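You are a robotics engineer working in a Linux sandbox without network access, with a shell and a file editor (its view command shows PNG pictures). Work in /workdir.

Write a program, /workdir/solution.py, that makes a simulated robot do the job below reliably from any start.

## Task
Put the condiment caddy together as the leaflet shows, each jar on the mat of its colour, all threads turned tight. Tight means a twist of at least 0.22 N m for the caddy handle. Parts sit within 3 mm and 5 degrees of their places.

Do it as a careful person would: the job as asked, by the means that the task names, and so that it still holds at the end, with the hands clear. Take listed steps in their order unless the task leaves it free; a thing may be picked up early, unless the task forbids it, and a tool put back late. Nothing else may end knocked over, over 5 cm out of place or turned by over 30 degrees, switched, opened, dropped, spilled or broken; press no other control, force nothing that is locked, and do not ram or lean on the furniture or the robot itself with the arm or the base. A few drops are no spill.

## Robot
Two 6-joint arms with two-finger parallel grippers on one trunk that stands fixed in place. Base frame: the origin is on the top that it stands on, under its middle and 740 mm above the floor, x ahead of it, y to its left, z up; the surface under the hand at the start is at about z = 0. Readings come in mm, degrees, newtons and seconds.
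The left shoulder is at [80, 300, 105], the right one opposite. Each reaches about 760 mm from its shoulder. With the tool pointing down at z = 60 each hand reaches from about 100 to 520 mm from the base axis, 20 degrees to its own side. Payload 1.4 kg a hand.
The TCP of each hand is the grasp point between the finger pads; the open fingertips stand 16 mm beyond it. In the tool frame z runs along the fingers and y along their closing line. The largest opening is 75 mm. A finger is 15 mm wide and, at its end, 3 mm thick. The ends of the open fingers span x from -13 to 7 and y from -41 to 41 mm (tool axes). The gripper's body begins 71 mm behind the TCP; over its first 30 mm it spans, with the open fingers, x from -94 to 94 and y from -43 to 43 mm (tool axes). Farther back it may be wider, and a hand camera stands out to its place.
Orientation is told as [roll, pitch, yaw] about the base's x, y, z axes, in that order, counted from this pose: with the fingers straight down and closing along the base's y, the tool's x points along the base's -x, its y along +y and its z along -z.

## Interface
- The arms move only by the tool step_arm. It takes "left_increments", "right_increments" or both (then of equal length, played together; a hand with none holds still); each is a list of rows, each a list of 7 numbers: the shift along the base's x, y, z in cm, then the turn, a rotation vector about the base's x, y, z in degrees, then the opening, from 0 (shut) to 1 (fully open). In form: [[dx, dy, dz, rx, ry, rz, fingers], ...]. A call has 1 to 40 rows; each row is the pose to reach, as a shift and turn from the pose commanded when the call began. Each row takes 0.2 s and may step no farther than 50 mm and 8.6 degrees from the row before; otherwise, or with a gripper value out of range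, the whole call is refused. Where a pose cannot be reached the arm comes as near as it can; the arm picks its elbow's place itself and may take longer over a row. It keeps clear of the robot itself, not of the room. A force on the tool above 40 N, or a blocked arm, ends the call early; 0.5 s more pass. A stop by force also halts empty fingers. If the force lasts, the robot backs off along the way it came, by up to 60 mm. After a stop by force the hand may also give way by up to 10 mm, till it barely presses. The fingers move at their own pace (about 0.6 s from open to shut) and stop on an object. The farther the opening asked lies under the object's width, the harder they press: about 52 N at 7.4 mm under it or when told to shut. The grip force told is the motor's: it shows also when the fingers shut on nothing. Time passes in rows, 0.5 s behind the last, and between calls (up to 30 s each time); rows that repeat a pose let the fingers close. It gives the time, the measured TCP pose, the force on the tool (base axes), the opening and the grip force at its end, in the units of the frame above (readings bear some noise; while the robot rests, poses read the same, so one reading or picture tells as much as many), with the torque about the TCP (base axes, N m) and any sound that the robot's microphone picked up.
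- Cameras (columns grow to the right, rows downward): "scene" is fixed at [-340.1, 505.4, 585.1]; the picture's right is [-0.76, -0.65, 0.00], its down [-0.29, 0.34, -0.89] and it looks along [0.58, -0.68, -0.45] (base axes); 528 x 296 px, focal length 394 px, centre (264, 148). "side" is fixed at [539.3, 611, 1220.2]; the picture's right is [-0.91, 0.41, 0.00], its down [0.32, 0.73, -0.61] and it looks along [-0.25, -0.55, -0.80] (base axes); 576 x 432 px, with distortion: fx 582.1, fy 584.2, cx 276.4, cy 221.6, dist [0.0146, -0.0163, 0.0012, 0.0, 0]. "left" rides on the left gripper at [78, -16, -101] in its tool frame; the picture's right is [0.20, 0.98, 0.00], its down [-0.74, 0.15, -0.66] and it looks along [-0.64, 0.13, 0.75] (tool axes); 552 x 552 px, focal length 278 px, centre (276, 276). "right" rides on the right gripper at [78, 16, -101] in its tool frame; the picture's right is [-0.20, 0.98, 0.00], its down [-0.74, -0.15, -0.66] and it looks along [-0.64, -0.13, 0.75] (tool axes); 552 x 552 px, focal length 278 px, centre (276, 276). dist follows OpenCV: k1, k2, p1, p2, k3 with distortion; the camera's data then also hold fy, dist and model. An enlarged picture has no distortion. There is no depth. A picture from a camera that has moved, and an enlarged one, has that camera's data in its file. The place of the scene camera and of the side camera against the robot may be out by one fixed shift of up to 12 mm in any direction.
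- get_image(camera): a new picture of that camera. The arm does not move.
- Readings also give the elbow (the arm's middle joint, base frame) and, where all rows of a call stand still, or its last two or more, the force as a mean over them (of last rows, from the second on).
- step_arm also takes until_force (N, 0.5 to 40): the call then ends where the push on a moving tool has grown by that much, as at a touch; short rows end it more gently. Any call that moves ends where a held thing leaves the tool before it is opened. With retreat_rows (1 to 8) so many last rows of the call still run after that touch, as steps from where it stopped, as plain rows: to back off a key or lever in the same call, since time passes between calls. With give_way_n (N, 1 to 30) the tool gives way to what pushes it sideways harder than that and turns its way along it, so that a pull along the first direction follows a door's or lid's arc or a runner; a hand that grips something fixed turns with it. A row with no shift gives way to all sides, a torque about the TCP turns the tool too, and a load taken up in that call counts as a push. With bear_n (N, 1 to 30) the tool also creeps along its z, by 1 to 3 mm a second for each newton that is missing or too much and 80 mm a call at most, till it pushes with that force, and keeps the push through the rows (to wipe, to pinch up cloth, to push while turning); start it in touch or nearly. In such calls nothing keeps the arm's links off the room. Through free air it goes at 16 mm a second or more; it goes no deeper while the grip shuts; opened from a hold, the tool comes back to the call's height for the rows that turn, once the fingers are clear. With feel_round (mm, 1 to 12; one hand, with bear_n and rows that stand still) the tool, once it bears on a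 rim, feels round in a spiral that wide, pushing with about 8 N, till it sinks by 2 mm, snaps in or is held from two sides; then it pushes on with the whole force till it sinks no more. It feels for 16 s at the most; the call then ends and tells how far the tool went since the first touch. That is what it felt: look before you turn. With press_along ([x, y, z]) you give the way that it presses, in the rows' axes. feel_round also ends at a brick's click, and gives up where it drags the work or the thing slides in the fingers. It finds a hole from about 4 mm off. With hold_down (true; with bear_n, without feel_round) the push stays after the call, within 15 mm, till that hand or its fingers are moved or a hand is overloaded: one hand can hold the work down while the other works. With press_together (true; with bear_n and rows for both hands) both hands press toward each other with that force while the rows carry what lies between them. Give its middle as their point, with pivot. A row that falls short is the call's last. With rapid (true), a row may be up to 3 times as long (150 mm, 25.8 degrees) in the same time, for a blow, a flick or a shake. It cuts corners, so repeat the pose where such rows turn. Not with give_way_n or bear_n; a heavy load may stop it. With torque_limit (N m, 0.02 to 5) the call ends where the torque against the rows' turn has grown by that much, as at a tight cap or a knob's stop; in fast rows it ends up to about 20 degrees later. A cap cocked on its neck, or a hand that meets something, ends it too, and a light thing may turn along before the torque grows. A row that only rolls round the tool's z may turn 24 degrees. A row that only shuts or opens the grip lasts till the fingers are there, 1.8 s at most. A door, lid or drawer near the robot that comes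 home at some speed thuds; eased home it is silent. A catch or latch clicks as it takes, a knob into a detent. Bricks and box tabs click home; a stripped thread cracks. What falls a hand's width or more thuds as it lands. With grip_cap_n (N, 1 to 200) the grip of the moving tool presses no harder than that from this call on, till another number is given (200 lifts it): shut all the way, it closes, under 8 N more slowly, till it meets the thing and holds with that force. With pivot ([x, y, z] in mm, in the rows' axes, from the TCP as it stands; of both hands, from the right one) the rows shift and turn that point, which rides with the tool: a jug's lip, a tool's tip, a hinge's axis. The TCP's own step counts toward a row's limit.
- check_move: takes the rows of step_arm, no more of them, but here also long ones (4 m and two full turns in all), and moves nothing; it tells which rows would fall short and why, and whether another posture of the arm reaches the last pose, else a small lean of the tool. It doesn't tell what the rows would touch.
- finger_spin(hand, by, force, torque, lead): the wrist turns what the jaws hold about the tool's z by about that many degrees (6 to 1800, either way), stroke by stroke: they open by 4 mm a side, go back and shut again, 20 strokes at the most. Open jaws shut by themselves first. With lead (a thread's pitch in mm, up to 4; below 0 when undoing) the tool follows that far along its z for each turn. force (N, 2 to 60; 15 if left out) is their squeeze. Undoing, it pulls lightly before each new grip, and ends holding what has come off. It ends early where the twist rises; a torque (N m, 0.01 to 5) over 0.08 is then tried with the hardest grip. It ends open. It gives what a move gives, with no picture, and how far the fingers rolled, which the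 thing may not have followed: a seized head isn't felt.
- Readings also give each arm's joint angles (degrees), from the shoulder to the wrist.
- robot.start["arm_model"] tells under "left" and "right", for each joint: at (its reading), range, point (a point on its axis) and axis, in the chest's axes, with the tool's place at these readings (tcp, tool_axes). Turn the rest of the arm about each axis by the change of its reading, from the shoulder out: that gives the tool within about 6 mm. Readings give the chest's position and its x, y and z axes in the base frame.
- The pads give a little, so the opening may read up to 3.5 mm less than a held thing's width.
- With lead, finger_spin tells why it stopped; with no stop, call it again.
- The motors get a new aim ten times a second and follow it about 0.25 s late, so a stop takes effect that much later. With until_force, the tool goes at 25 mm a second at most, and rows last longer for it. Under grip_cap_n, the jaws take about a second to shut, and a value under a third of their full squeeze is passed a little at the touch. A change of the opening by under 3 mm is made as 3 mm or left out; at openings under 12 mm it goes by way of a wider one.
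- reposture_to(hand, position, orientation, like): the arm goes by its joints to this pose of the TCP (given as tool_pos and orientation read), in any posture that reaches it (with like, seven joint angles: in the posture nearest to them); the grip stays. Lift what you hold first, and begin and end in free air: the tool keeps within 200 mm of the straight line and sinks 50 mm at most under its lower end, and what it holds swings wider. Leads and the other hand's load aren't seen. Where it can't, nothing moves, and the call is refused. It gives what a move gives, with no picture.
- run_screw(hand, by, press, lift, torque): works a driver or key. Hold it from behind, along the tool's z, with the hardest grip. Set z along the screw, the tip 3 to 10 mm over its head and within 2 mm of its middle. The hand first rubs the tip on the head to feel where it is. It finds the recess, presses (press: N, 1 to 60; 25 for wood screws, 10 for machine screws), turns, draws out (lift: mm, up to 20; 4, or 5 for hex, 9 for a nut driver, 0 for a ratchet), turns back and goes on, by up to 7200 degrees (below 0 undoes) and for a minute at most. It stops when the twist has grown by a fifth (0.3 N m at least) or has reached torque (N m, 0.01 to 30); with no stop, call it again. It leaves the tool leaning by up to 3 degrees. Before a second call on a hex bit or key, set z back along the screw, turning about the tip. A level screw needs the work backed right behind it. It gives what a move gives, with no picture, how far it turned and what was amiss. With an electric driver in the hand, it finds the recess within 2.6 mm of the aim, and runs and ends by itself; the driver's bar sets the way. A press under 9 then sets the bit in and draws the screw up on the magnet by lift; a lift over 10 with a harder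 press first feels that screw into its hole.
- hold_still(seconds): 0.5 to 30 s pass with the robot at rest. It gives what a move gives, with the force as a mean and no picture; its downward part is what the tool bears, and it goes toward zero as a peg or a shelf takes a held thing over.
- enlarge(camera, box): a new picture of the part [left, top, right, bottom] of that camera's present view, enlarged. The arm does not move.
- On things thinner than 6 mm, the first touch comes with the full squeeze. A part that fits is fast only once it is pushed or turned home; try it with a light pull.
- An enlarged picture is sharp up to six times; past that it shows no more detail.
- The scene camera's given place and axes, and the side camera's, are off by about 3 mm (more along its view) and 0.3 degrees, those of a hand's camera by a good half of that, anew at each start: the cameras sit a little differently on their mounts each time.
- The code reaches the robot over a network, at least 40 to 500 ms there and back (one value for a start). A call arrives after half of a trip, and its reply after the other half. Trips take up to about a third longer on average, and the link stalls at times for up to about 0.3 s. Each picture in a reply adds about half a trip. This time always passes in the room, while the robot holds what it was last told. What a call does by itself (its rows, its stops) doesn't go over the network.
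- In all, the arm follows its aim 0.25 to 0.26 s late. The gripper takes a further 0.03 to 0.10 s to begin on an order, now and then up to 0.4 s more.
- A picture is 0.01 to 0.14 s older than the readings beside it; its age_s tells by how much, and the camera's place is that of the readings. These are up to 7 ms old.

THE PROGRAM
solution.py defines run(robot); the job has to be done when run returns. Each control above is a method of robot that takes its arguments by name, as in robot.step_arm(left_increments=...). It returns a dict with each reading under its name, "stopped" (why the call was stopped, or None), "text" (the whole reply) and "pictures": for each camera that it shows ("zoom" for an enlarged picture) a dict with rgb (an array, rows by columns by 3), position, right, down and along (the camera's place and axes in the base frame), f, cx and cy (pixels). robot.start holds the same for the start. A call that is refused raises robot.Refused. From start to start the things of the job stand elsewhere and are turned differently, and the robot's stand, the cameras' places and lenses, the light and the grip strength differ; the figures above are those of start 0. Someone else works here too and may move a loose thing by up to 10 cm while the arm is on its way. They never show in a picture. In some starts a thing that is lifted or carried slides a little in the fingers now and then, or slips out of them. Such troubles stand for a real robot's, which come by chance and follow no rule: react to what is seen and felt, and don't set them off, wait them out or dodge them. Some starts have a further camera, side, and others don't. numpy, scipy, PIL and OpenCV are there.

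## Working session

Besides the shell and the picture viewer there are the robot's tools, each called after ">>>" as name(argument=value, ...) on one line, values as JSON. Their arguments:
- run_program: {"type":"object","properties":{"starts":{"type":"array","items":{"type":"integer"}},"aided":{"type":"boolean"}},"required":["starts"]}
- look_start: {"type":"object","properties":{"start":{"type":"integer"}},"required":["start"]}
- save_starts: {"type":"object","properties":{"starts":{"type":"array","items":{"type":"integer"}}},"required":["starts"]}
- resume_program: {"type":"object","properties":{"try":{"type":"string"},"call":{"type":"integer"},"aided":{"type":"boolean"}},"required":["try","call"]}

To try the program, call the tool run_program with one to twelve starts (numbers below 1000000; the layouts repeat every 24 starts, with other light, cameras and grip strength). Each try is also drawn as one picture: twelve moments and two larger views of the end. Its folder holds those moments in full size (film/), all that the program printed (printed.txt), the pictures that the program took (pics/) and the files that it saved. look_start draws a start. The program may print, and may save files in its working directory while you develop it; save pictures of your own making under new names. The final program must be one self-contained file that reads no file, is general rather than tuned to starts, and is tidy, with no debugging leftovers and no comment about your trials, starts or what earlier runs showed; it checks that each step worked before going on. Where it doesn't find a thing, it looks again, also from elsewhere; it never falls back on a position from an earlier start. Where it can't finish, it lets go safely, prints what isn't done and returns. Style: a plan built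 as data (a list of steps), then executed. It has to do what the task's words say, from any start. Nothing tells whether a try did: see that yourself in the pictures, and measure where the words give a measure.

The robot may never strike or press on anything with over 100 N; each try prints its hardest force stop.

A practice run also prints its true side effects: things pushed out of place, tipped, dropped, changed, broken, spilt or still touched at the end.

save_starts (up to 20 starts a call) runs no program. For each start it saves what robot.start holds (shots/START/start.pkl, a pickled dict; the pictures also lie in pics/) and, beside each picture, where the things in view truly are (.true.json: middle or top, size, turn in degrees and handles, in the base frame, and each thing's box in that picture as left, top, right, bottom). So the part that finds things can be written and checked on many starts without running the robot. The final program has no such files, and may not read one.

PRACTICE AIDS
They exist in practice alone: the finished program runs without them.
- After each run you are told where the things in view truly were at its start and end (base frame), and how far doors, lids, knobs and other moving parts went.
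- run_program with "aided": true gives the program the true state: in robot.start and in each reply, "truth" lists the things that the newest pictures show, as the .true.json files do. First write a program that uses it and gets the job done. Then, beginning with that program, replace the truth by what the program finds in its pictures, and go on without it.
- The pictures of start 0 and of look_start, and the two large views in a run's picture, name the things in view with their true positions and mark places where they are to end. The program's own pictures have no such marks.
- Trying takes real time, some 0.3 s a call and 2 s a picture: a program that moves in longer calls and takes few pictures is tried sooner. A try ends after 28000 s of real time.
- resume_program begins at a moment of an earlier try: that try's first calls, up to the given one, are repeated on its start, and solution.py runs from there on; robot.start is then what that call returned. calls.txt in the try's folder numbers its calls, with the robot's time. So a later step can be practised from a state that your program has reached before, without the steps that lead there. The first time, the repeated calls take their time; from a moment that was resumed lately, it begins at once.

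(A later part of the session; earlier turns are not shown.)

View /workdir/pics/m1.png

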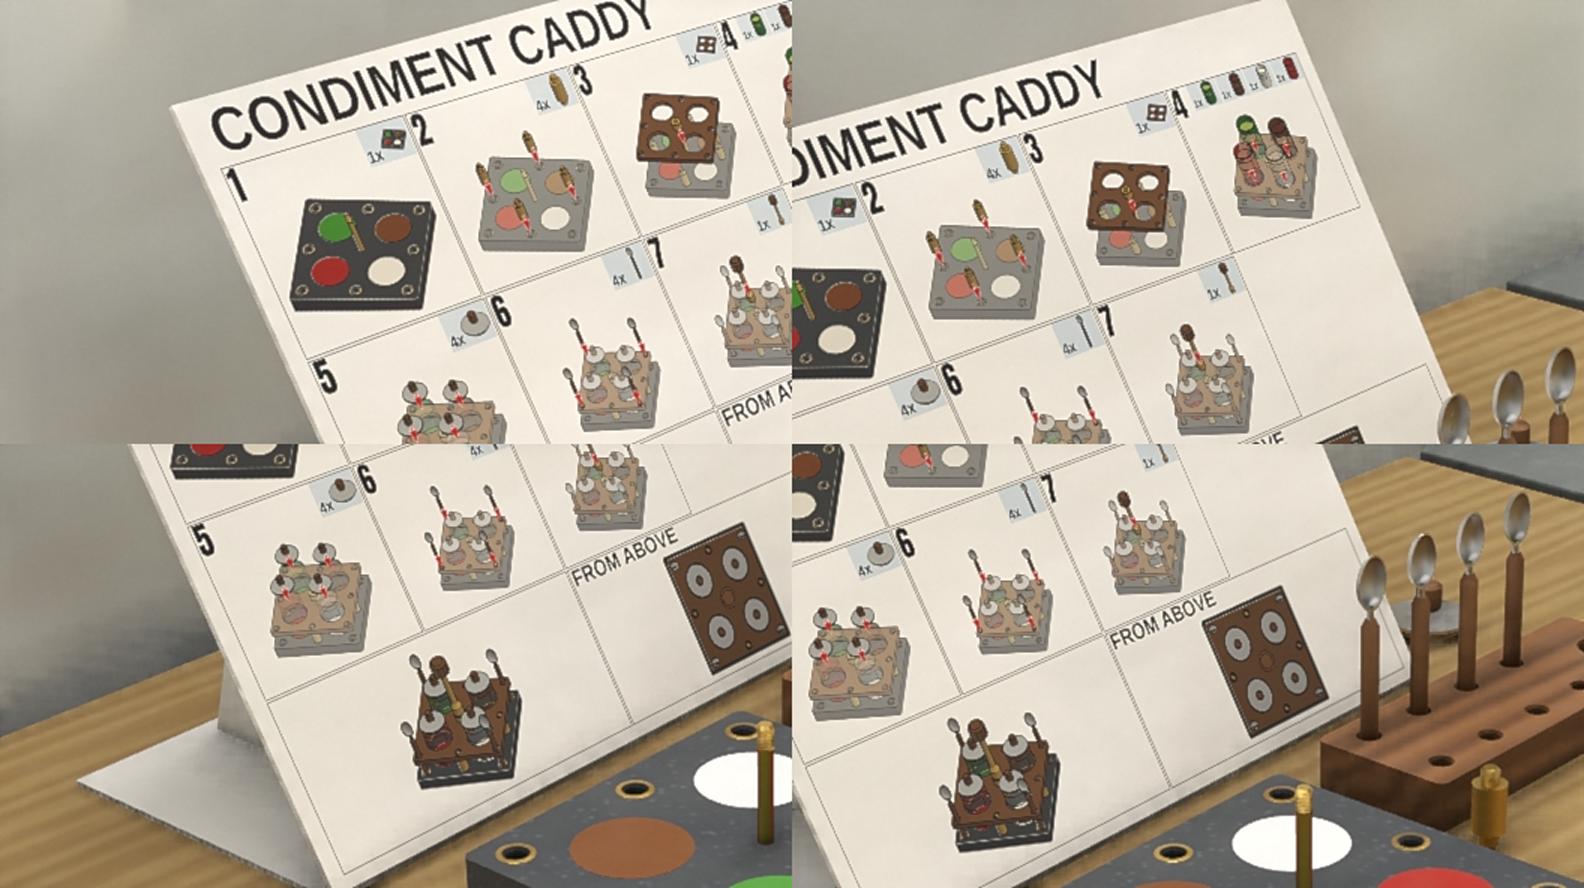

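View /workdir/pics/m2.png

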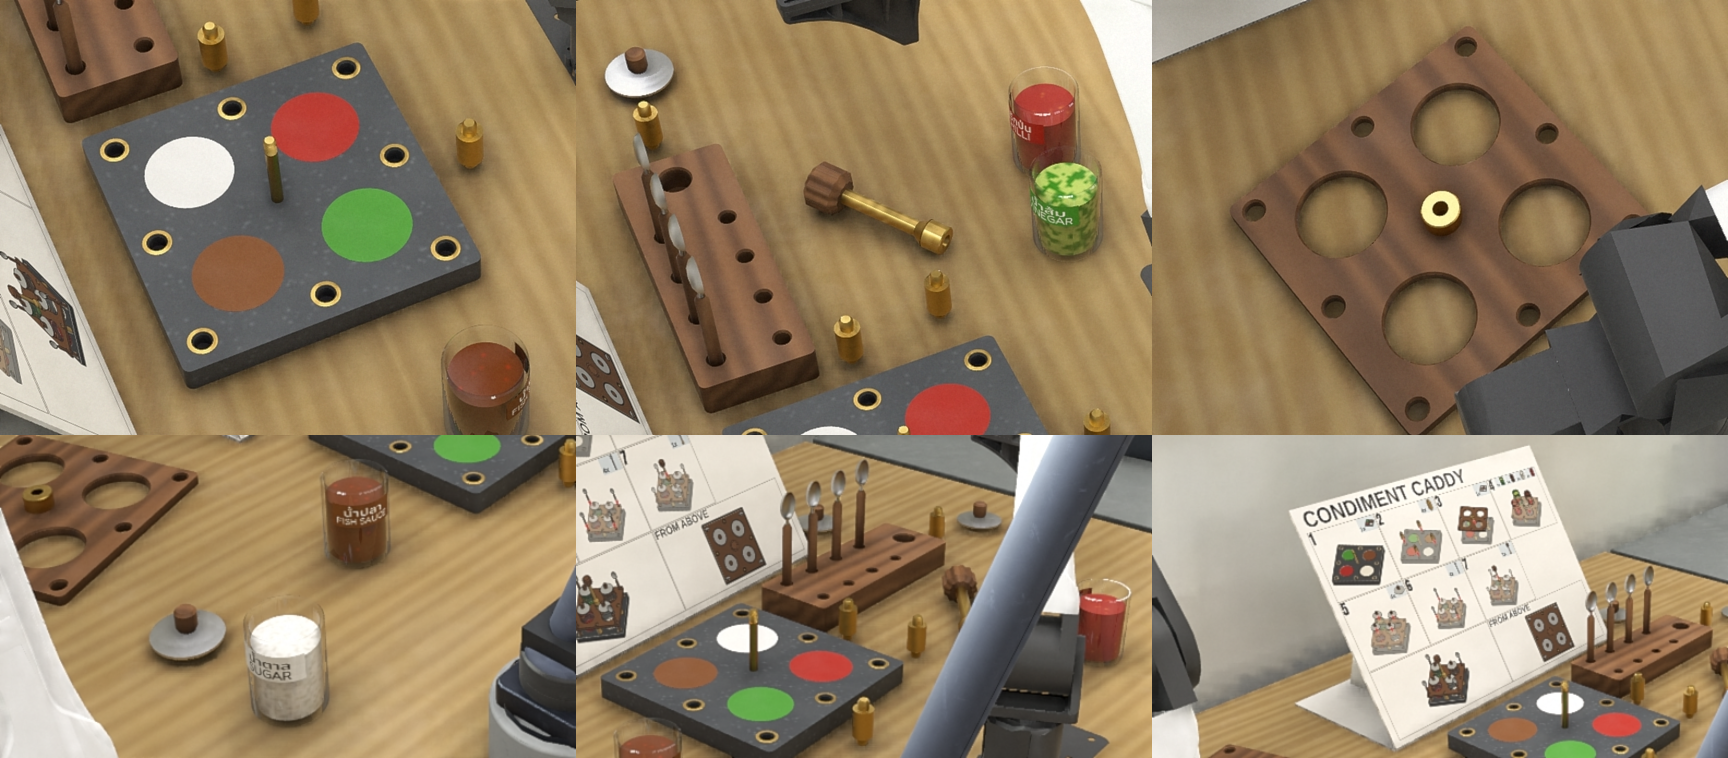

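```bash
cd /workdir; python3 -c "
import cv2,numpy as np
a=[cv2.imread(f'shots/{i}/pics/000_side.png') for i in range(12)]
print([x.shape for x in a])
a=[cv2.resize(x,(576,432)) for x in a]
cv2.imwrite('pics/m1.png',np.vstack([np.hstack(a[0:3]),np.hstack(a[3:6])]))
cv2.imwrite('pics/m2.png',np.vstack([np.hstack(a[6:9]),np.hstack(a[9:12])]))
a=[cv2.imread(f'shots/{i}/pics/000_scene.png') for i in range(12)]
print([x.shape for x in a])
a=[cv2.resize(x,(528,296)) for x in a]
cv2.imwrite('pics/m3.png',np.vstack([np.hstack(a[i:i+3]) for i in (0,3,6,9)]))
"; for i in 0 1 2 3 4 5 6 7 8 9 10 11; do cat shots/$i/pics/000_scene.json; echo; cat shots/$i/pics/000_side.json; echo; done
```

```text
[(432, 576, 3), (432, 576, 3), (432, 576, 3), (432, 576, 3), (432, 576, 3), (432, 576, 3), (432, 576, 3), (432, 576, 3), (432, 576, 3), (432, 576, 3), (432, 576, 3), (432, 576, 3)]
[(296, 528, 3), (296, 528, 3), (296, 528, 3), (296, 528, 3), (296, 528, 3), (296, 528, 3), (296, 528, 3), (296, 528, 3), (296, 528, 3), (296, 528, 3), (296, 528, 3), (296, 528, 3)]
{"position": [-340.1, 505.4, 585.1], "right": [-0.7599, -0.6501, 0.0], "down": [-0.2932, 0.3427, -0.8925], "along": [0.5802, -0.6782, -0.451], "f": 394.0, "cx": 264.0, "cy": 148.0, "age_s": 0.057}
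{"position": [539.3, 611.0, 1220.2], "right": [-0.9139, 0.4059, 0.0], "down": [0.3227, 0.7267, -0.6065], "along": [-0.2462, -0.5543, -0.7951], "f": 582.1, "cx": 276.4, "cy": 221.6, "fy": 584.2, "dist": [0.0146, -0.0163, 0.0012, 0.0, 0], "model": "radial", "age_s": 0.101}
{"position": [-583.0, 1035.6, 450.5], "right": [-0.7587, -0.6514, 0.0], "down": [-0.1512, 0.1762, -0.9727], "along": [0.6336, -0.738, -0.2322], "f": 406.6, "cx": 264.0, "cy": 148.0, "age_s": 0.083}
{"position": [-7.5, 675.0, 865.9], "right": [-0.9616, -0.2746, 0.0], "down": [-0.2069, 0.7245, -0.6575], "along": [0.1806, -0.6323, -0.7534], "f": 401.4, "cx": 276.4, "cy": 221.6, "fy": 402.8, "dist": [0.0146, -0.0163, 0.0012, 0.0, 0], "model": "radial", "age_s": 0.069}
{"position": [-394.3, 1224.9, 501.4], "right": [-0.8476, -0.5306, 0.0], "down": [-0.1756, 0.2806, -0.9436], "along": [0.5007, -0.7998, -0.331], "f": 406.6, "cx": 264.0, "cy": 148.0, "age_s": 0.045}
{"position": [-166.0, -344.2, 897.7], "right": [0.7519, -0.6593, 0.0], "down": [-0.5447, -0.6212, -0.5635], "along": [0.3715, 0.4237, -0.8261], "f": 545.1, "cx": 276.4, "cy": 221.6, "fy": 547.0, "dist": [0.0146, -0.0163, 0.0012, 0.0, 0], "model": "radial", "age_s": 0.052}
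{"position": [-461.7, -1120.4, 427.8], "right": [0.8107, -0.5855, 0.0], "down": [-0.1317, -0.1824, -0.9744], "along": [0.5705, 0.7899, -0.225], "f": 406.6, "cx": 264.0, "cy": 148.0, "age_s": 0.021}
{"position": [-160.0, 440.2, 913.1], "right": [-0.6582, -0.7529, 0.0], "down": [-0.613, 0.5359, -0.5806], "along": [0.4371, -0.3821, -0.8142], "f": 523.5, "cx": 276.4, "cy": 221.6, "fy": 525.3, "dist": [0.0146, -0.0163, 0.0012, 0.0, 0], "model": "radial", "age_s": 0.021}
{"position": [-356.8, 686.3, 333.9], "right": [-0.7467, -0.6651, 0.0], "down": [-0.1472, 0.1653, -0.9752], "along": [0.6486, -0.7282, -0.2213], "f": 406.6, "cx": 264.0, "cy": 148.0, "age_s": 0.056}
{"position": [-6.9, 540.4, 928.4], "right": [-0.9272, -0.3745, 0.0], "down": [-0.3141, 0.7776, -0.5447], "along": [0.204, -0.5051, -0.8386], "f": 432.1, "cx": 276.4, "cy": 221.6, "fy": 433.6, "dist": [0.0146, -0.0163, 0.0012, 0.0, 0], "model": "radial", "age_s": 0.071}
{"position": [332.0, -1560.0, 577.0], "right": [0.9925, 0.1221, 0.0], "down": [0.0465, -0.378, -0.9246], "along": [-0.1129, 0.9177, -0.3809], "f": 406.6, "cx": 264.0, "cy": 148.0, "age_s": 0.066}
{"position": [-39.9, 323.7, 995.1], "right": [-0.9156, -0.4022, 0.0], "down": [-0.334, 0.7602, -0.5572], "along": [0.2241, -0.5102, -0.8304], "f": 399.0, "cx": 276.4, "cy": 221.6, "fy": 400.4, "dist": [0.0146, -0.0163, 0.0012, 0.0, 0], "model": "radial", "age_s": 0.065}
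{"position": [-263.7, 1043.4, 337.2], "right": [-0.8378, -0.546, 0.0], "down": [-0.1417, 0.2175, -0.9657], "along": [0.5273, -0.809, -0.2596], "f": 403.9, "cx": 264.0, "cy": 148.0, "age_s": 0.03}
{"position": [-233.8, -540.0, 694.1], "right": [0.8117, -0.5841, 0.0], "down": [-0.3435, -0.4774, -0.8087], "along": [0.4724, 0.6565, -0.5882], "f": 501.5, "cx": 276.4, "cy": 221.6, "fy": 503.3, "dist": [0.0146, -0.0163, 0.0012, 0.0, 0], "model": "radial", "age_s": 0.023}
{"position": [-291.9, -1446.2, 537.3], "right": [0.873, -0.4878, 0.0], "down": [-0.1663, -0.2976, -0.9401], "along": [0.4586, 0.8207, -0.3409], "f": 406.6, "cx": 264.0, "cy": 148.0, "age_s": 0.047}
{"position": [-634.0, -1312.0, 1269.4], "right": [0.7303, -0.6831, 0.0], "down": [-0.4538, -0.4851, -0.7475], "along": [0.5107, 0.5459, -0.6642], "f": 599.1, "cx": 276.4, "cy": 221.6, "fy": 601.2, "dist": [0.0146, -0.0163, 0.0012, 0.0, 0], "model": "radial", "age_s": 0.069}
{"position": [-251.2, 799.4, 531.5], "right": [-0.8837, -0.4681, 0.0], "down": [-0.1998, 0.3772, -0.9043], "along": [0.4233, -0.7992, -0.4268], "f": 406.6, "cx": 264.0, "cy": 148.0, "age_s": 0.027}
{"position": [-172.3, 834.9, 1183.1], "right": [-0.9298, -0.3681, 0.0], "down": [-0.283, 0.715, -0.6393], "along": [0.2353, -0.5944, -0.769], "f": 599.1, "cx": 276.4, "cy": 221.6, "fy": 601.2, "dist": [0.0146, -0.0163, 0.0012, 0.0, 0], "model": "radial", "age_s": 0.042}
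{"position": [-31.0, 1040.6, 381.6], "right": [-0.9301, -0.3674, 0.0], "down": [-0.136, 0.3442, -0.929], "along": [0.3413, -0.864, -0.3701], "f": 402.0, "cx": 264.0, "cy": 148.0, "age_s": 0.024}
{"position": [-424.3, 986.5, 935.6], "right": [-0.7385, -0.6742, 0.0], "down": [-0.45, 0.4929, -0.7447], "along": [0.5021, -0.55, -0.6674], "f": 599.1, "cx": 276.4, "cy": 221.6, "fy": 601.2, "dist": [0.0146, -0.0163, 0.0012, 0.0, 0], "model": "radial", "age_s": 0.031}
{"position": [-70.3, 694.6, 561.0], "right": [-0.9448, -0.3277, 0.0], "down": [-0.1571, 0.4529, -0.8776], "along": [0.2876, -0.8291, -0.4794], "f": 375.8, "cx": 264.0, "cy": 148.0, "age_s": 0.04}
{"position": [-637.2, 842.7, 1346.0], "right": [-0.7526, -0.6584, 0.0], "down": [-0.4501, 0.5144, -0.7299], "along": [0.4806, -0.5494, -0.6835], "f": 599.1, "cx": 276.4, "cy": 221.6, "fy": 601.2, "dist": [0.0146, -0.0163, 0.0012, 0.0, 0], "model": "radial", "age_s": 0.044}
{"position": [537.9, -1054.8, 517.9], "right": [0.9158, 0.4017, 0.0], "down": [0.1972, -0.4496, -0.8712], "along": [-0.3499, 0.7978, -0.491], "f": 323.3, "cx": 264.0, "cy": 148.0, "age_s": 0.127}
{"position": [-26.7, 397.7, 950.0], "right": [-0.9071, -0.4209, 0.0], "down": [-0.3409, 0.7347, -0.5866], "along": [0.2469, -0.5321, -0.8099], "f": 431.0, "cx": 276.4, "cy": 221.6, "fy": 432.5, "dist": [0.0146, -0.0163, 0.0012, 0.0, 0], "model": "radial", "age_s": 0.127}
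```

View /workdir/pics/m1.png

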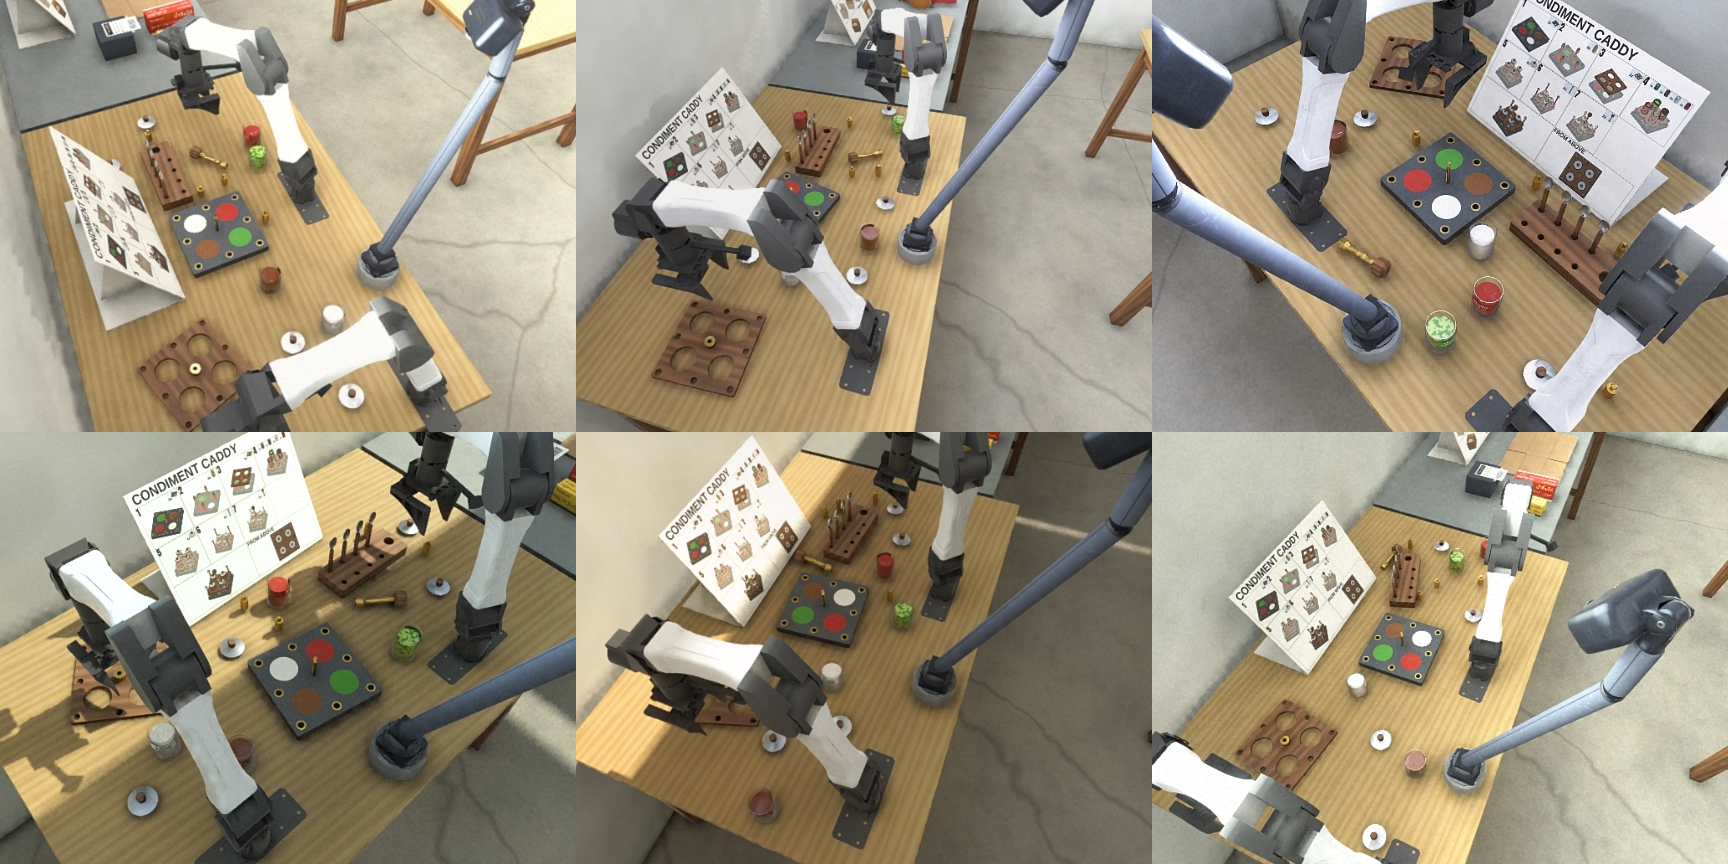

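View /workdir/pics/m2.png

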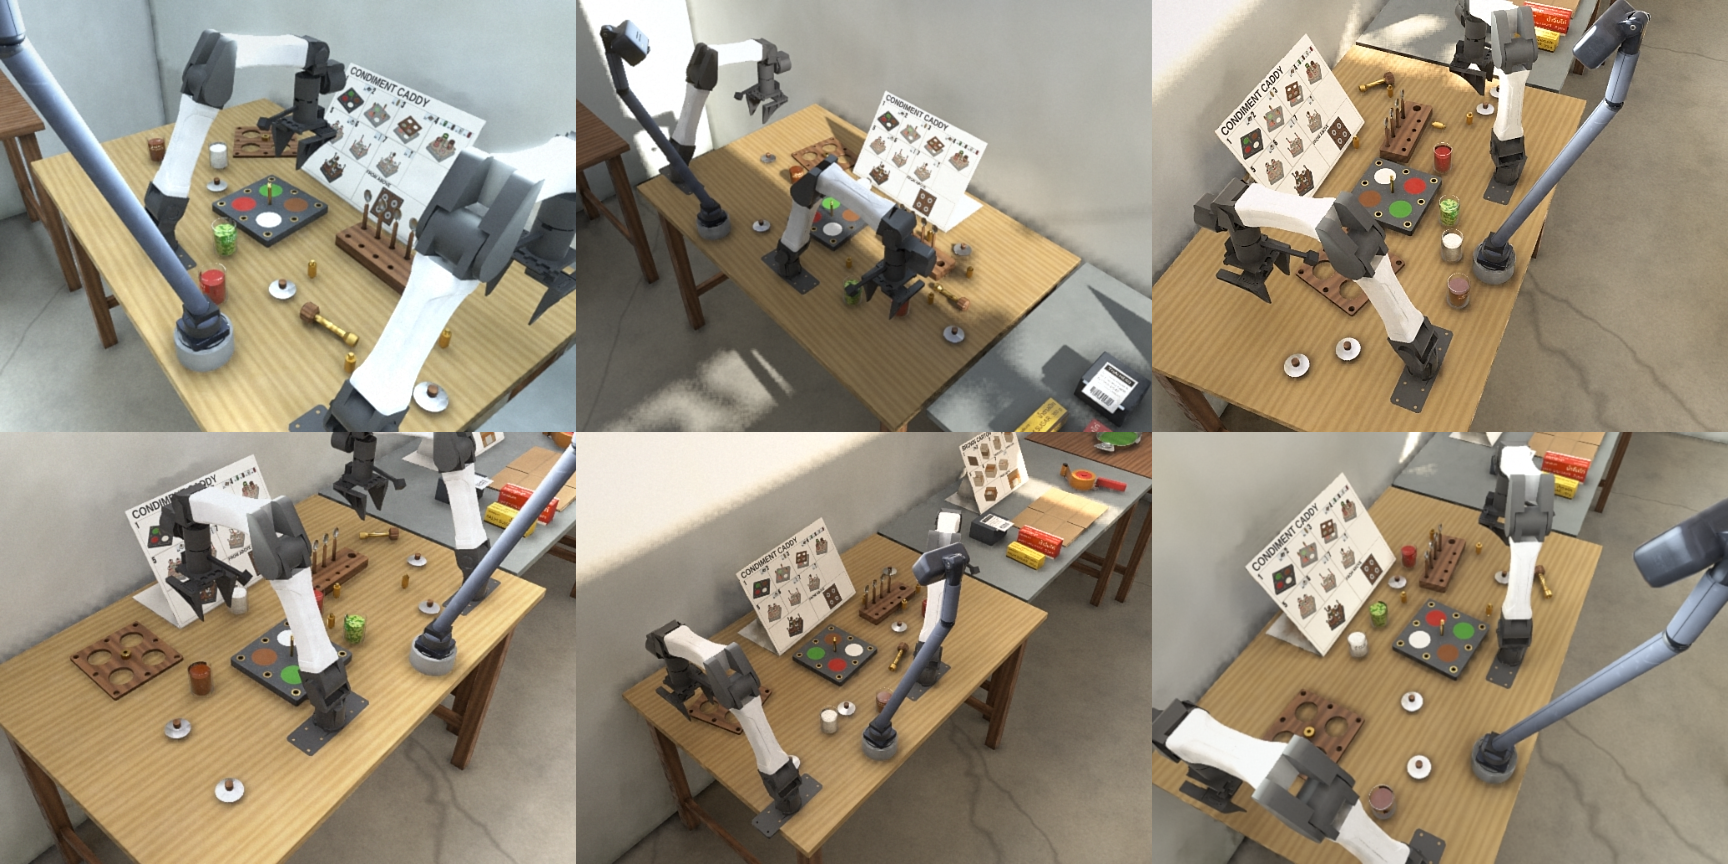

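View /workdir/pics/m3.png

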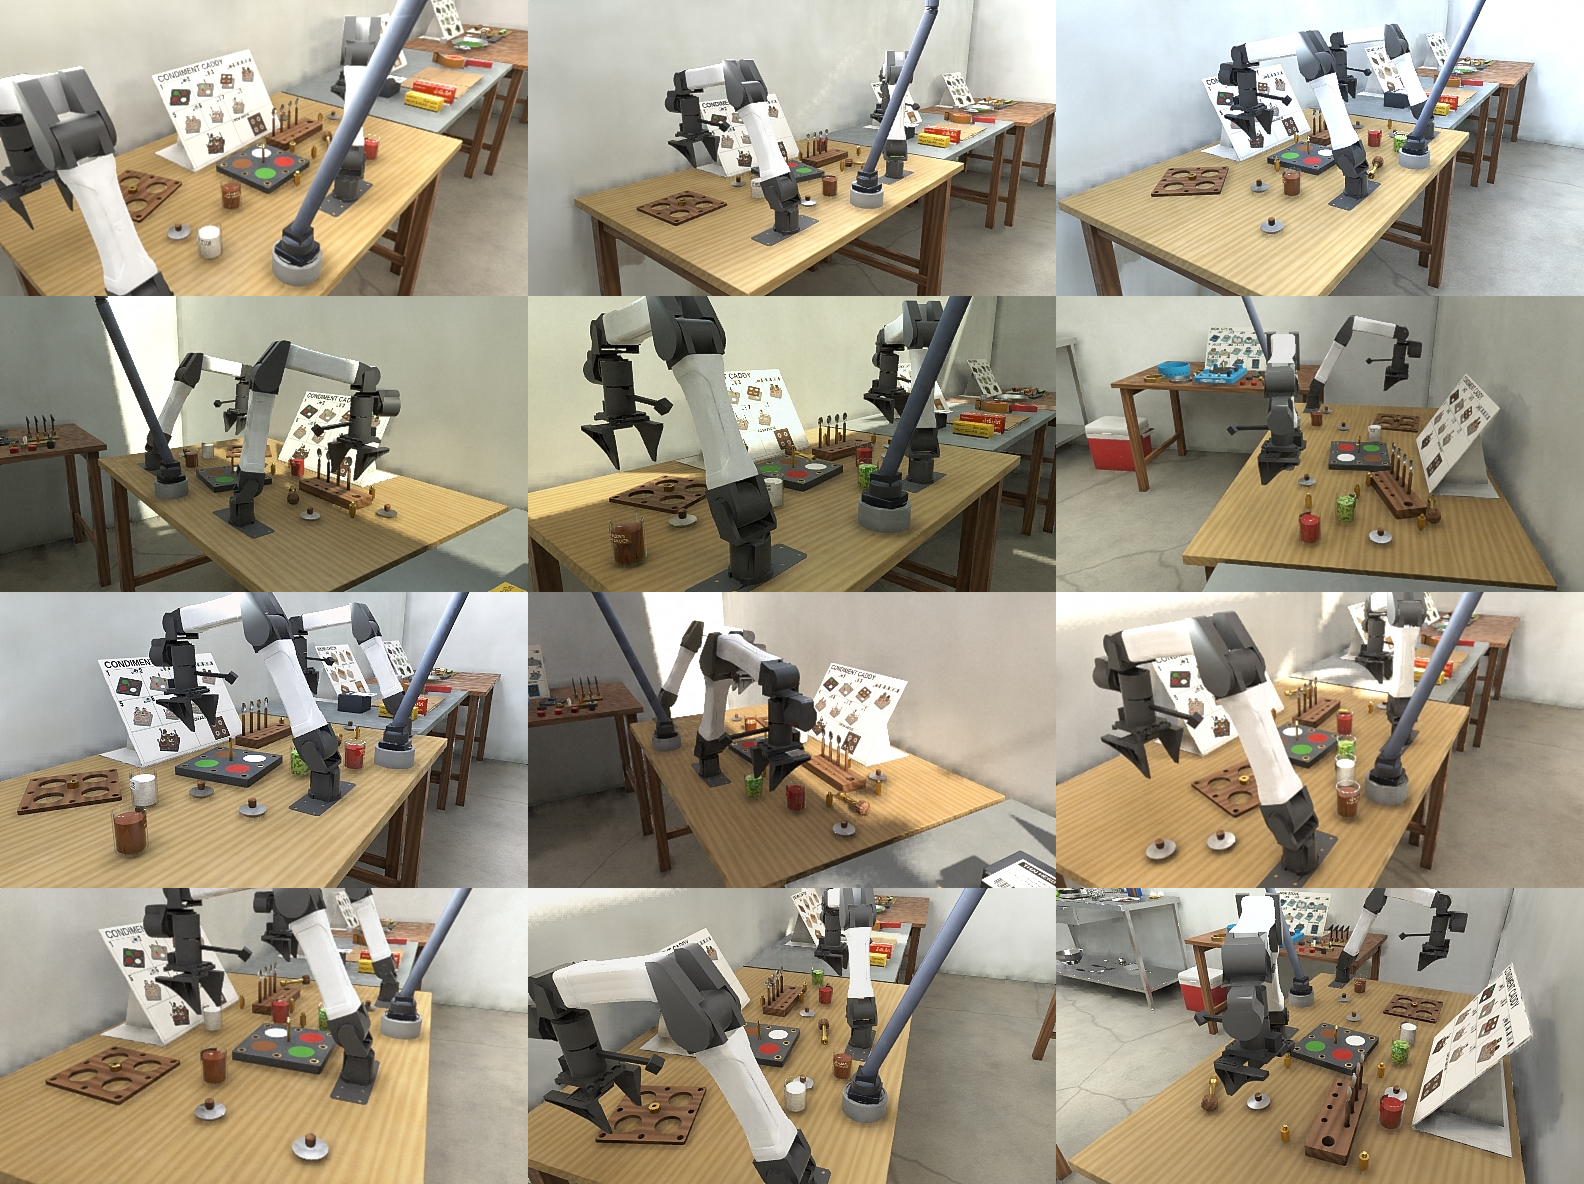

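View /workdir/runs/003_start0/film.png

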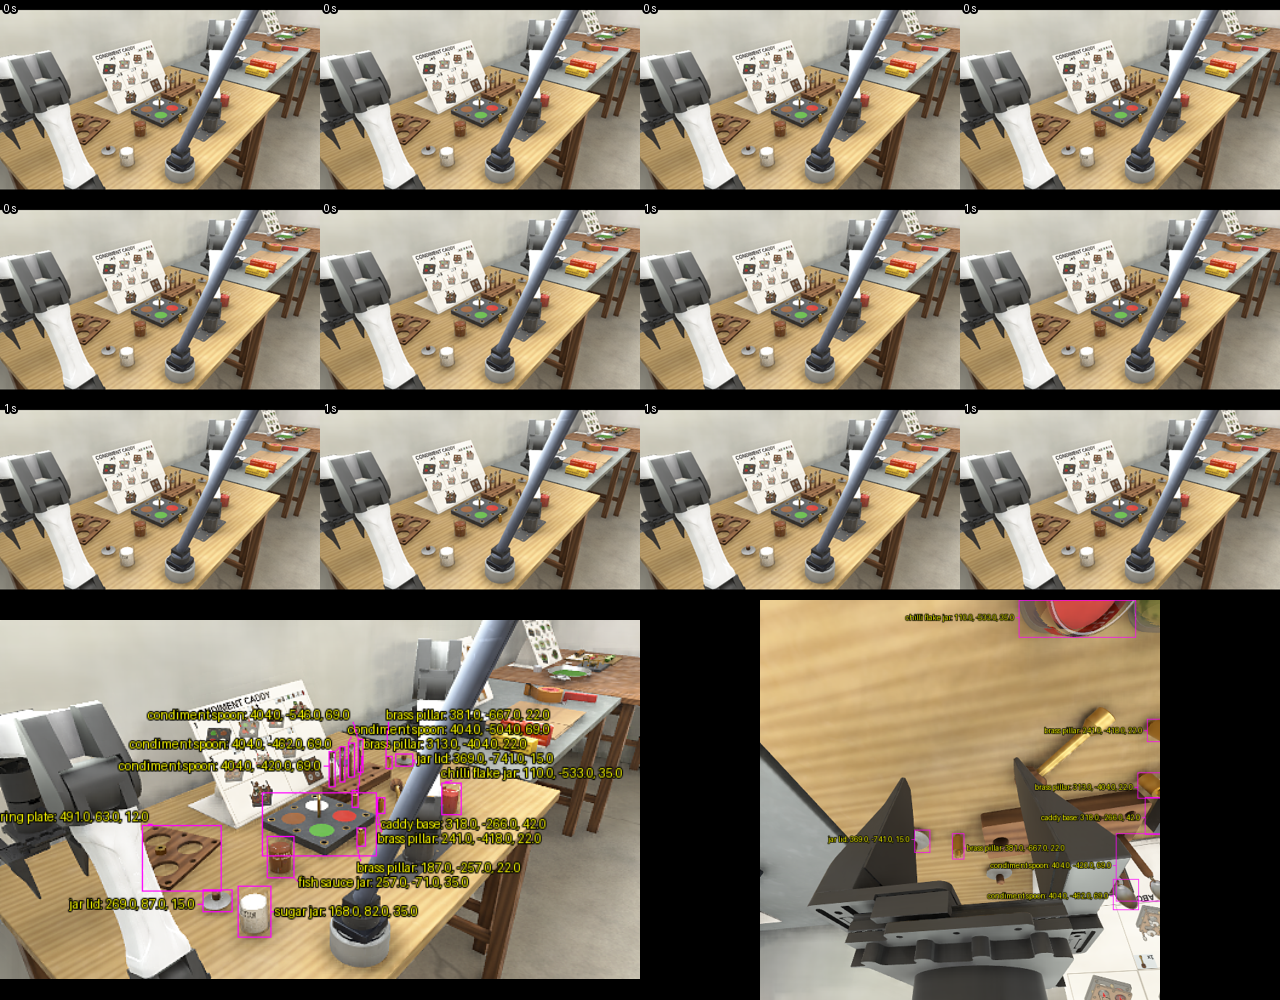

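```bash
cd /workdir; cat > tr.py <<'E'
import json,pickle,sys
for i in range(12):
    d=json.load(open(f'shots/{i}/pics/000_side.true.json'))
    s=pickle.load(open(f'shots/{i}/start.pkl','rb'))
    print(i,'L',s['left_tool_pos'],'R',s['right_tool_pos'])
    by={}
    for c in ('side','scene','left','right'):
      for t in json.load(open(f'shots/{i}/pics/000_{c}.true.json'))['things']:
        v=(int(t['centre'][0]),int(t['centre'][1]),int(t['yaw']))
        if v not in by.setdefault(t['name'],[]): by[t['name']].append(v)
    print('   ',' | '.join(k.replace('condiment ','').replace('brass ','')+' '+' '.join(f'{a},{b}'+(f'@{c}' if k in('caddy base','ring plate','caddy handle','condiment spoon') else '') for a,b,c in v) for k,v in by.items()))
E
python3 tr.py; python3 -c "
import json
seen=set()
for i in range(12):
  for t in json.load(open(f'shots/{i}/pics/000_side.true.json'))['things']:
    if t['name'] not in seen: seen.add(t['name']); print(t)
"
```

```text
0 L [392.6, 296.7, 117.6] R [190.4, -627.2, 121.1]
    caddy base 318,-266@1 | ring plate 491,63@-71 | pillar 187,-257 241,-418 313,-404 381,-667 | spoon 404,-420@-90 404,-462@-90 404,-504@-90 404,-546@-90 | chilli flake jar 110,-533 | jar lid 369,-741 207,249 269,87 | sugar jar 168,82 | fish sauce jar 257,-71
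1 L [397.2, 297.0, 126.5] R [176.8, -534.5, 125.1]
    caddy base 370,-55@76 | ring plate 393,389@3 | pillar 242,-227 165,-255 321,-474 463,-244 | spoon 404,-220@-90 404,-262@-90 404,-304@-90 404,-346@-90 | chilli flake jar 485,-423 | jar lid 115,-140 128,126 420,143 | sugar jar 286,178 | fish sauce jar 122,21
2 L [396.1, 296.6, 119.7] R [397.2, -296.5, 124.6]
    caddy base 315,155@-90 | ring plate 509,486@37 | pillar 344,289 453,-179 451,34 226,-331 | spoon 404,-20@-90 404,-62@-90 404,-104@-90 404,-146@-90 | chilli flake jar 185,-89 | jar lid 347,-273 305,423 140,575 | sugar jar 262,3 | fish sauce jar 210,396
3 L [397.4, 296.6, 107.2] R [292.1, -434.3, 125.7]
    caddy base 221,4@79 | ring plate 483,298@-124 | pillar 366,-30 462,-11 448,-398 306,-451 | spoon 404,-220@-90 404,-262@-90 404,-304@-90 404,-346@-90 | chilli flake jar 431,-85 | jar lid 393,-494 393,80 235,405 | sugar jar 294,313 | fish sauce jar 179,227
4 L [395.7, 296.7, 122.4] R [239.7, -494.1, 126.5]
    caddy base 339,-117@-84 | ring plate 461,188@18 | pillar 488,-460 364,-583 464,-514 186,-217 | spoon 407,-324@-93 405,-366@-93 402,-408@-93 400,-450@-93 | chilli flake jar 232,-304 | jar lid 294,-577 167,179 292,265 | sugar jar 230,78 | fish sauce jar 238,402
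5 L [398.3, 296.9, 116.9] R [86.6, -643.3, 120.9]
    caddy base 301,-276@-87 | ring plate 449,111@82 | pillar 469,-688 337,-476 306,-550 178,-620 | spoon 406,-437@-71 420,-477@-71 434,-516@-71 448,-556@-71 | chilli flake jar 203,-761 | jar lid 369,-740 134,218 228,7 | sugar jar 355,-100 | fish sauce jar 114,38
6 L [398.4, 296.4, 116.3] R [397.2, -296.6, 121.9]
    caddy base 330,273@-82 | ring plate 528,576@145 | pillar 265,33 338,-239 170,-182 440,-162 | spoon 440,67@-90 440,25@-90 440,-17@-90 440,-59@-90 | chilli flake jar 74,96 | jar lid 237,-296 281,440 139,455 | sugar jar 344,537 | fish sauce jar 224,670
7 L [397.7, 296.4, 108.9] R [85.3, -643.2, 120.4]
    caddy base 294,-223@-85 | ring plate 503,41@83 | pillar 419,-674 193,-411 451,-495 264,-663 | spoon 404,-420@-90 404,-462@-90 404,-504@-90 404,-546@-90 | chilli flake jar 184,-624 | jar lid 489,-594 346,178 112,-95 | sugar jar 455,-199 | fish sauce jar 338,8
8 L [393.7, 297.2, 120.9] R [186.4, -531.0, 126.9]
    caddy base 315,-115@-2 | ring plate 315,133@73 | pillar 488,-251 302,-418 224,-465 492,-495 | spoon 396,-265@-87 399,-307@-87 401,-349@-87 403,-391@-87 | chilli flake jar 234,-269 | jar lid 186,-631 307,402 224,327 | sugar jar 106,3 | fish sauce jar 48,117
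9 L [397.1, 297.0, 117.1] R [396.5, -296.8, 122.3]
    caddy base 234,221@1 | ring plate 522,470@177 | pillar 313,-45 246,62 206,-201 467,-26 | spoon 404,-20@-90 404,-62@-90 404,-104@-90 404,-146@-90 | chilli flake jar 315,45 | jar lid 107,-163 270,531 84,565 | sugar jar 464,164 | fish sauce jar 321,419
10 L [397.2, 296.5, 117.0] R [189.5, -625.6, 123.8]
    caddy base 342,-190@-86 | ring plate 443,170@-163 | pillar 253,-659 447,-461 322,-532 342,-641 | spoon 404,-420@-90 404,-462@-90 404,-504@-90 404,-546@-90 | chilli flake jar 238,-561 | jar lid 499,-673 144,210 160,-40 | sugar jar 150,45 | fish sauce jar 76,-115
11 L [396.3, 297.0, 117.5] R [189.2, -625.8, 124.5]
    caddy base 249,-273@84 | ring plate 414,120@-92 | pillar 164,-414 407,-353 285,-644 449,-644 | spoon 379,-453@-84 384,-494@-84 388,-536@-84 392,-578@-84 | chilli flake jar 467,-508 | jar lid 460,-414 146,84 236,-60 | sugar jar 436,-143 | fish sauce jar 177,194
{'name': 'caddy base', 'centre': [318.0, -266.0, 42.0], 'size': [200.0, 200.0, 83.0], 'yaw': 1.0, 'tilt': 0, 'foot_top_z': [0.0, 83.0], 'box': [168, 191, 269, 279]}
{'name': 'ring plate', 'centre': [491.0, 63.0, 12.0], 'size': [188.0, 188.0, 23.0], 'yaw': -71.0, 'tilt': 0, 'foot_top_z': [0.0, 23.0], 'box': [136, 317, 253, 433]}
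{'name': 'brass pillar', 'centre': [187.0, -257.0, 22.0], 'size': [18.0, 18.0, 44.0], 'yaw': -134.0, 'tilt': 0, 'foot_top_z': [0.0, 44.0], 'box': [262, 210, 269, 222]}
{'name': 'condiment spoon', 'centre': [404.0, -420.0, 69.0], 'size': [22.0, 10.0, 121.0], 'yaw': -90.0, 'tilt': 0, 'foot_top_z': [8.0, 129.0], 'box': [159, 171, 169, 199]}
{'name': 'chilli flake jar', 'centre': [110.0, -533.0, 35.0], 'size': [52.0, 52.0, 70.0], 'yaw': 102.0, 'tilt': 0, 'foot_top_z': [0.0, 70.0], 'box': [243, 121, 261, 149]}
{'name': 'jar lid', 'centre': [369.0, -741.0, 15.0], 'size': [53.0, 53.0, 30.0], 'yaw': 48.0, 'tilt': 0, 'foot_top_z': [0.0, 30.0], 'box': [138, 115, 155, 129]}
{'name': 'sugar jar', 'centre': [168.0, 82.0, 35.0], 'size': [52.0, 52.0, 70.0], 'yaw': -160.0, 'tilt': 0, 'foot_top_z': [0.0, 70.0], 'box': [321, 301, 346, 336]}
{'name': 'fish sauce jar', 'centre': [257.0, -71.0, 35.0], 'size': [52.0, 52.0, 70.0], 'yaw': -120.0, 'tilt': 0, 'foot_top_z': [0.0, 70.0], 'box': [259, 262, 281, 295]}
```

```bash
cd /workdir; mkdir -p lib
cat > lib/kin.py <<'E'
import numpy as np
from scipy.spatial.transform import Rotation as Rot
R0 = np.diag([-1.0, 1.0, -1.0])
def rot(axis, deg):
    return Rot.from_rotvec(np.asarray(axis, float) * np.radians(deg)).as_matrix()
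def from_rpy(o):
    return Rot.from_euler('xyz', o, degrees=True).as_matrix() @ R0
def to_rpy(R):
    return Rot.from_matrix(R @ R0.T).as_euler('xyz', degrees=True)
def tool_R(yaw, tilt=0.0):
    return rot([0,0,1], yaw) @ rot([0,1,0], -tilt) @ R0
E
cat > solution.py <<'E'
import cv2, numpy as np, pickle, time
from scipy.spatial.transform import Rotation as Rot
R0 = np.diag([-1.0, 1.0, -1.0])
def rot(axis, deg):
    return Rot.from_rotvec(np.asarray(axis, float) * np.radians(deg)).as_matrix()
def from_rpy(o):
    return Rot.from_euler('xyz', o, degrees=True).as_matrix() @ R0
def tool_R(yaw, tilt=0.0):
    return rot([0,0,1], yaw) @ rot([0,1,0], -tilt) @ R0
def run(robot):
    s=robot.start
    print([a for a in dir(robot) if not a.startswith('_')])
    cp=np.array(s['right_tool_pos']); cR=from_rpy(s['right_orientation'])
    log=[]
    def go(p,R,g=1):
        nonlocal cp,cR
        d=np.array(p)-cp; rv=Rot.from_matrix(R@cR.T).as_rotvec(degrees=True)
        n=int(max(np.linalg.norm(d)/25,np.linalg.norm(rv)/6))+1
        rows=[[*(d*k/n/10),*(rv*k/n),g] for k in range(1,n+1)]
        rows=[[float(x) for x in r] for r in rows]
        print(robot.check_move(right_increments=rows))
        t=time.time()
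        r=robot.step_arm(right_increments=rows)
        print('dt',time.time()-t,{k:v['rgb'].shape for k,v in r.get('pictures',{}).items()}, list(r.keys()))
        print('cmd',p,'\n',r['text'])
        cp=np.array(p,float);cR=R
        log.append(r)
    go([190,-560,170],tool_R(0))
    go([260,-300,170],tool_R(0))
    go([260,-300,170],tool_R(0),0)
    t=time.time(); r=robot.get_image(camera='right'); print(time.time()-t, r['text'], r.keys())
    t=time.time(); r=robot.enlarge(camera='right',box=[180,150,380,350]); print(time.time()-t, r['text'], r.keys())
    t=time.time(); r=robot.hold_still(seconds=1); print(time.time()-t, r['text'], r.keys())
    for box in ([225,107,275,145],[195,115,245,165],[165,80,215,125]):
        robot.enlarge(camera='scene',box=box)
E
```

```text
(no output)
```

>>> run_program(starts=[0])

```text
start 0: the program ran to its end; ended at 8 s after 12 calls; force stops 0; side effects: none; picture: runs/004_start0/film.png
truly, at the start (base frame, mm): caddy base middle [318.0, -266.0, 42.0], turned 1.0 degrees; ring plate middle [491.0, 63.0, 12.0], turned -71.0 degrees; brass pillar middle [187.0, -257.0, 22.0], turned -134.0 degrees; condiment spoon middle [404.0, -420.0, 69.0], turned -90.0 degrees; chilli flake jar middle [110.0, -533.0, 35.0], turned 102.0 degrees; jar lid middle [369.0, -741.0, 15.0], turned 48.0 degrees; brass pillar middle [241.0, -418.0, 22.0], turned 95.0 degrees; condiment spoon middle [404.0, -462.0, 69.0], turned -90.0 degrees; sugar jar middle [168.0, 82.0, 35.0], turned -160.0 degrees; jar lid middle [207.0, 249.0, 15.0], turned 147.0 degrees; brass pillar middle [313.0, -404.0, 22.0], turned -60.0 degrees; condiment spoon middle [404.0, -504.0, 69.0], turned -90.0 degrees; fish sauce jar middle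 [257.0, -71.0, 35.0], turned -120.0 degrees; jar lid middle [269.0, 87.0, 15.0], turned -106.0 degrees; brass pillar middle [381.0, -667.0, 22.0], turned 85.0 degrees; condiment spoon middle [404.0, -546.0, 69.0], turned -90.0 degrees
truly, at the end (base frame, mm): caddy base middle [318.0, -266.0, 42.0], turned 1.0 degrees; ring plate middle [491.0, 63.0, 12.0], turned -71.0 degrees; brass pillar middle [187.0, -257.0, 22.0], turned -134.0 degrees; condiment spoon middle [404.0, -420.0, 69.0], turned -90.0 degrees; chilli flake jar middle [110.0, -533.0, 35.0], turned 102.0 degrees; jar lid middle [369.0, -741.0, 15.0], turned 48.0 degrees; brass pillar middle [241.0, -418.0, 22.0], turned 95.0 degrees; condiment spoon middle [404.0, -462.0, 69.0], turned -90.0 degrees; sugar jar middle [168.0, 82.0, 35.0], turned -160.0 degrees; jar lid middle [207.0, 249.0, 15.0], turned 147.0 degrees; brass pillar middle [313.0, -404.0, 22.0], turned -60.0 degrees; condiment spoon middle [404.0, -504.0, 69.0], turned -90.0 degrees; fish sauce jar middle [257.0, -71.0, 35.0], turned -120.0 degrees; jar lid middle [269.0, 87.0, 15.0], turned -106.0 degrees; brass pillar middle [381.0, -667.0, 22.0], turned 85.0 degrees; condiment spoon middle [404.0, -546.0, 69.0], turned -90.0 degrees
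, 'right_wrist_torque', 'right_grip_width', 'right_grasp_force', 'right_joint angles', 'right_elbow', "right joints allow a turn about the tool's z of", 'chest position', 'chest axes', 'pictures']
cmd [260, -300, 170] 
 t: 5.9
left_tool_pos: [392.6, 296.4, 117.7]
left_orientation: [-0.2, 1.6, -0.1]
left_contact_force: [-0.9, 0.1, -0.3]
left_mean force: [-0.06, -0.15, 0.14]
left_wrist_torque: [-0.01, -0.02, -0.08]
left_grip_width: 75.0
left_grasp_force: 0.0
left_joint angles: [0.5, 25.0, 0.0, 76.0, 80.6, 89.8, 0.4]
left_elbow: [191.9, 299.1, 343.9]
right_tool_pos: [259.4, -299.9, 169.9]
right_orientation: [0.1, 0.0, -0.1]
right_contact_force: [1.9, -0.3, 1.0]
right_mean force: [-0.35, -0.33, -0.54]
right_wrist_torque: [0.03, -0.01, 0.03]
right_grip_width: 0.0
right_grasp_force: 40.0
right_joint angles: [0.0, -5.5, 0.0, 99.6, 85.9, 89.9, 0.1]
right_elbow: [54.1, -300.1, 368.2]
right joints allow a turn about the tool's z of: [100.0, -100.0]
chest position: [0.0, 0.0, 105.2]
chest axes: [[1.0, 0.0, 0.0], [0.0, 1.0, 0.0], [0.0, 0.0, 1.0]]
0.8147203922271729 taken dict_keys(['stopped', 'text', 'taken', 'pictures'])
0.5826089382171631 2.76 times; it has an f, cx and cy of its own dict_keys(['stopped', 'text', '2.76 times; it has an f, cx and cy of its own', 'pictures'])
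0.5595390796661377 t: 7.7
left_tool_pos: [392.6, 296.4, 117.7]
left_orientation: [-0.2, 1.6, -0.1]
left_contact_force: [1.0, 0.6, 0.3]
left_mean force: [0.13, -0.09, -0.22]
left_wrist_torque: [-0.03, -0.01, -0.01]
left_grip_width: 75.0
left_grasp_force: 0.1
left_joint angles: [0.5, 25.0, 0.0, 76.0, 80.6, 89.8, 0.4]
left_elbow: [191.9, 299.1, 343.9]
right_tool_pos: [259.5, -299.2, 169.8]
right_orientation: [0.2, 0.0, 0.0]
right_contact_force: [0.0, -0.1, -0.2]
right_mean force: [0.32, -0.16, 0.29]
right_wrist_torque: [-0.03, 0.02, 0.0]
right_grip_width: 0.0
right_grasp_force: 40.1
right_joint angles: [0.1, -5.5, 0.0, 99.6, 85.9, 89.8, 0.1]
right_elbow: [54.9, -300.0, 368.0]
chest position: [0.0, 0.0, 105.2]
chest axes: [[1.0, 0.0, 0.0], [0.0, 1.0, 0.0], [0.0, 0.0, 1.0]] dict_keys(['stopped', 'text', 't', 'left_tool_pos', 'left_orientation', 'left_contact_force', 'left_mean force', 'left_wrist_torque', 'left_grip_width', 'left_grasp_force', 'left_joint angles', 'left_elbow', 'right_tool_pos', 'right_orientation', 'right_contact_force', 'right_mean force', 'right_wrist_torque', 'right_grip_width', 'right_grasp_force', 'right_joint angles', 'right_elbow', 'chest position', 'chest axes', 'pictures'])
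```

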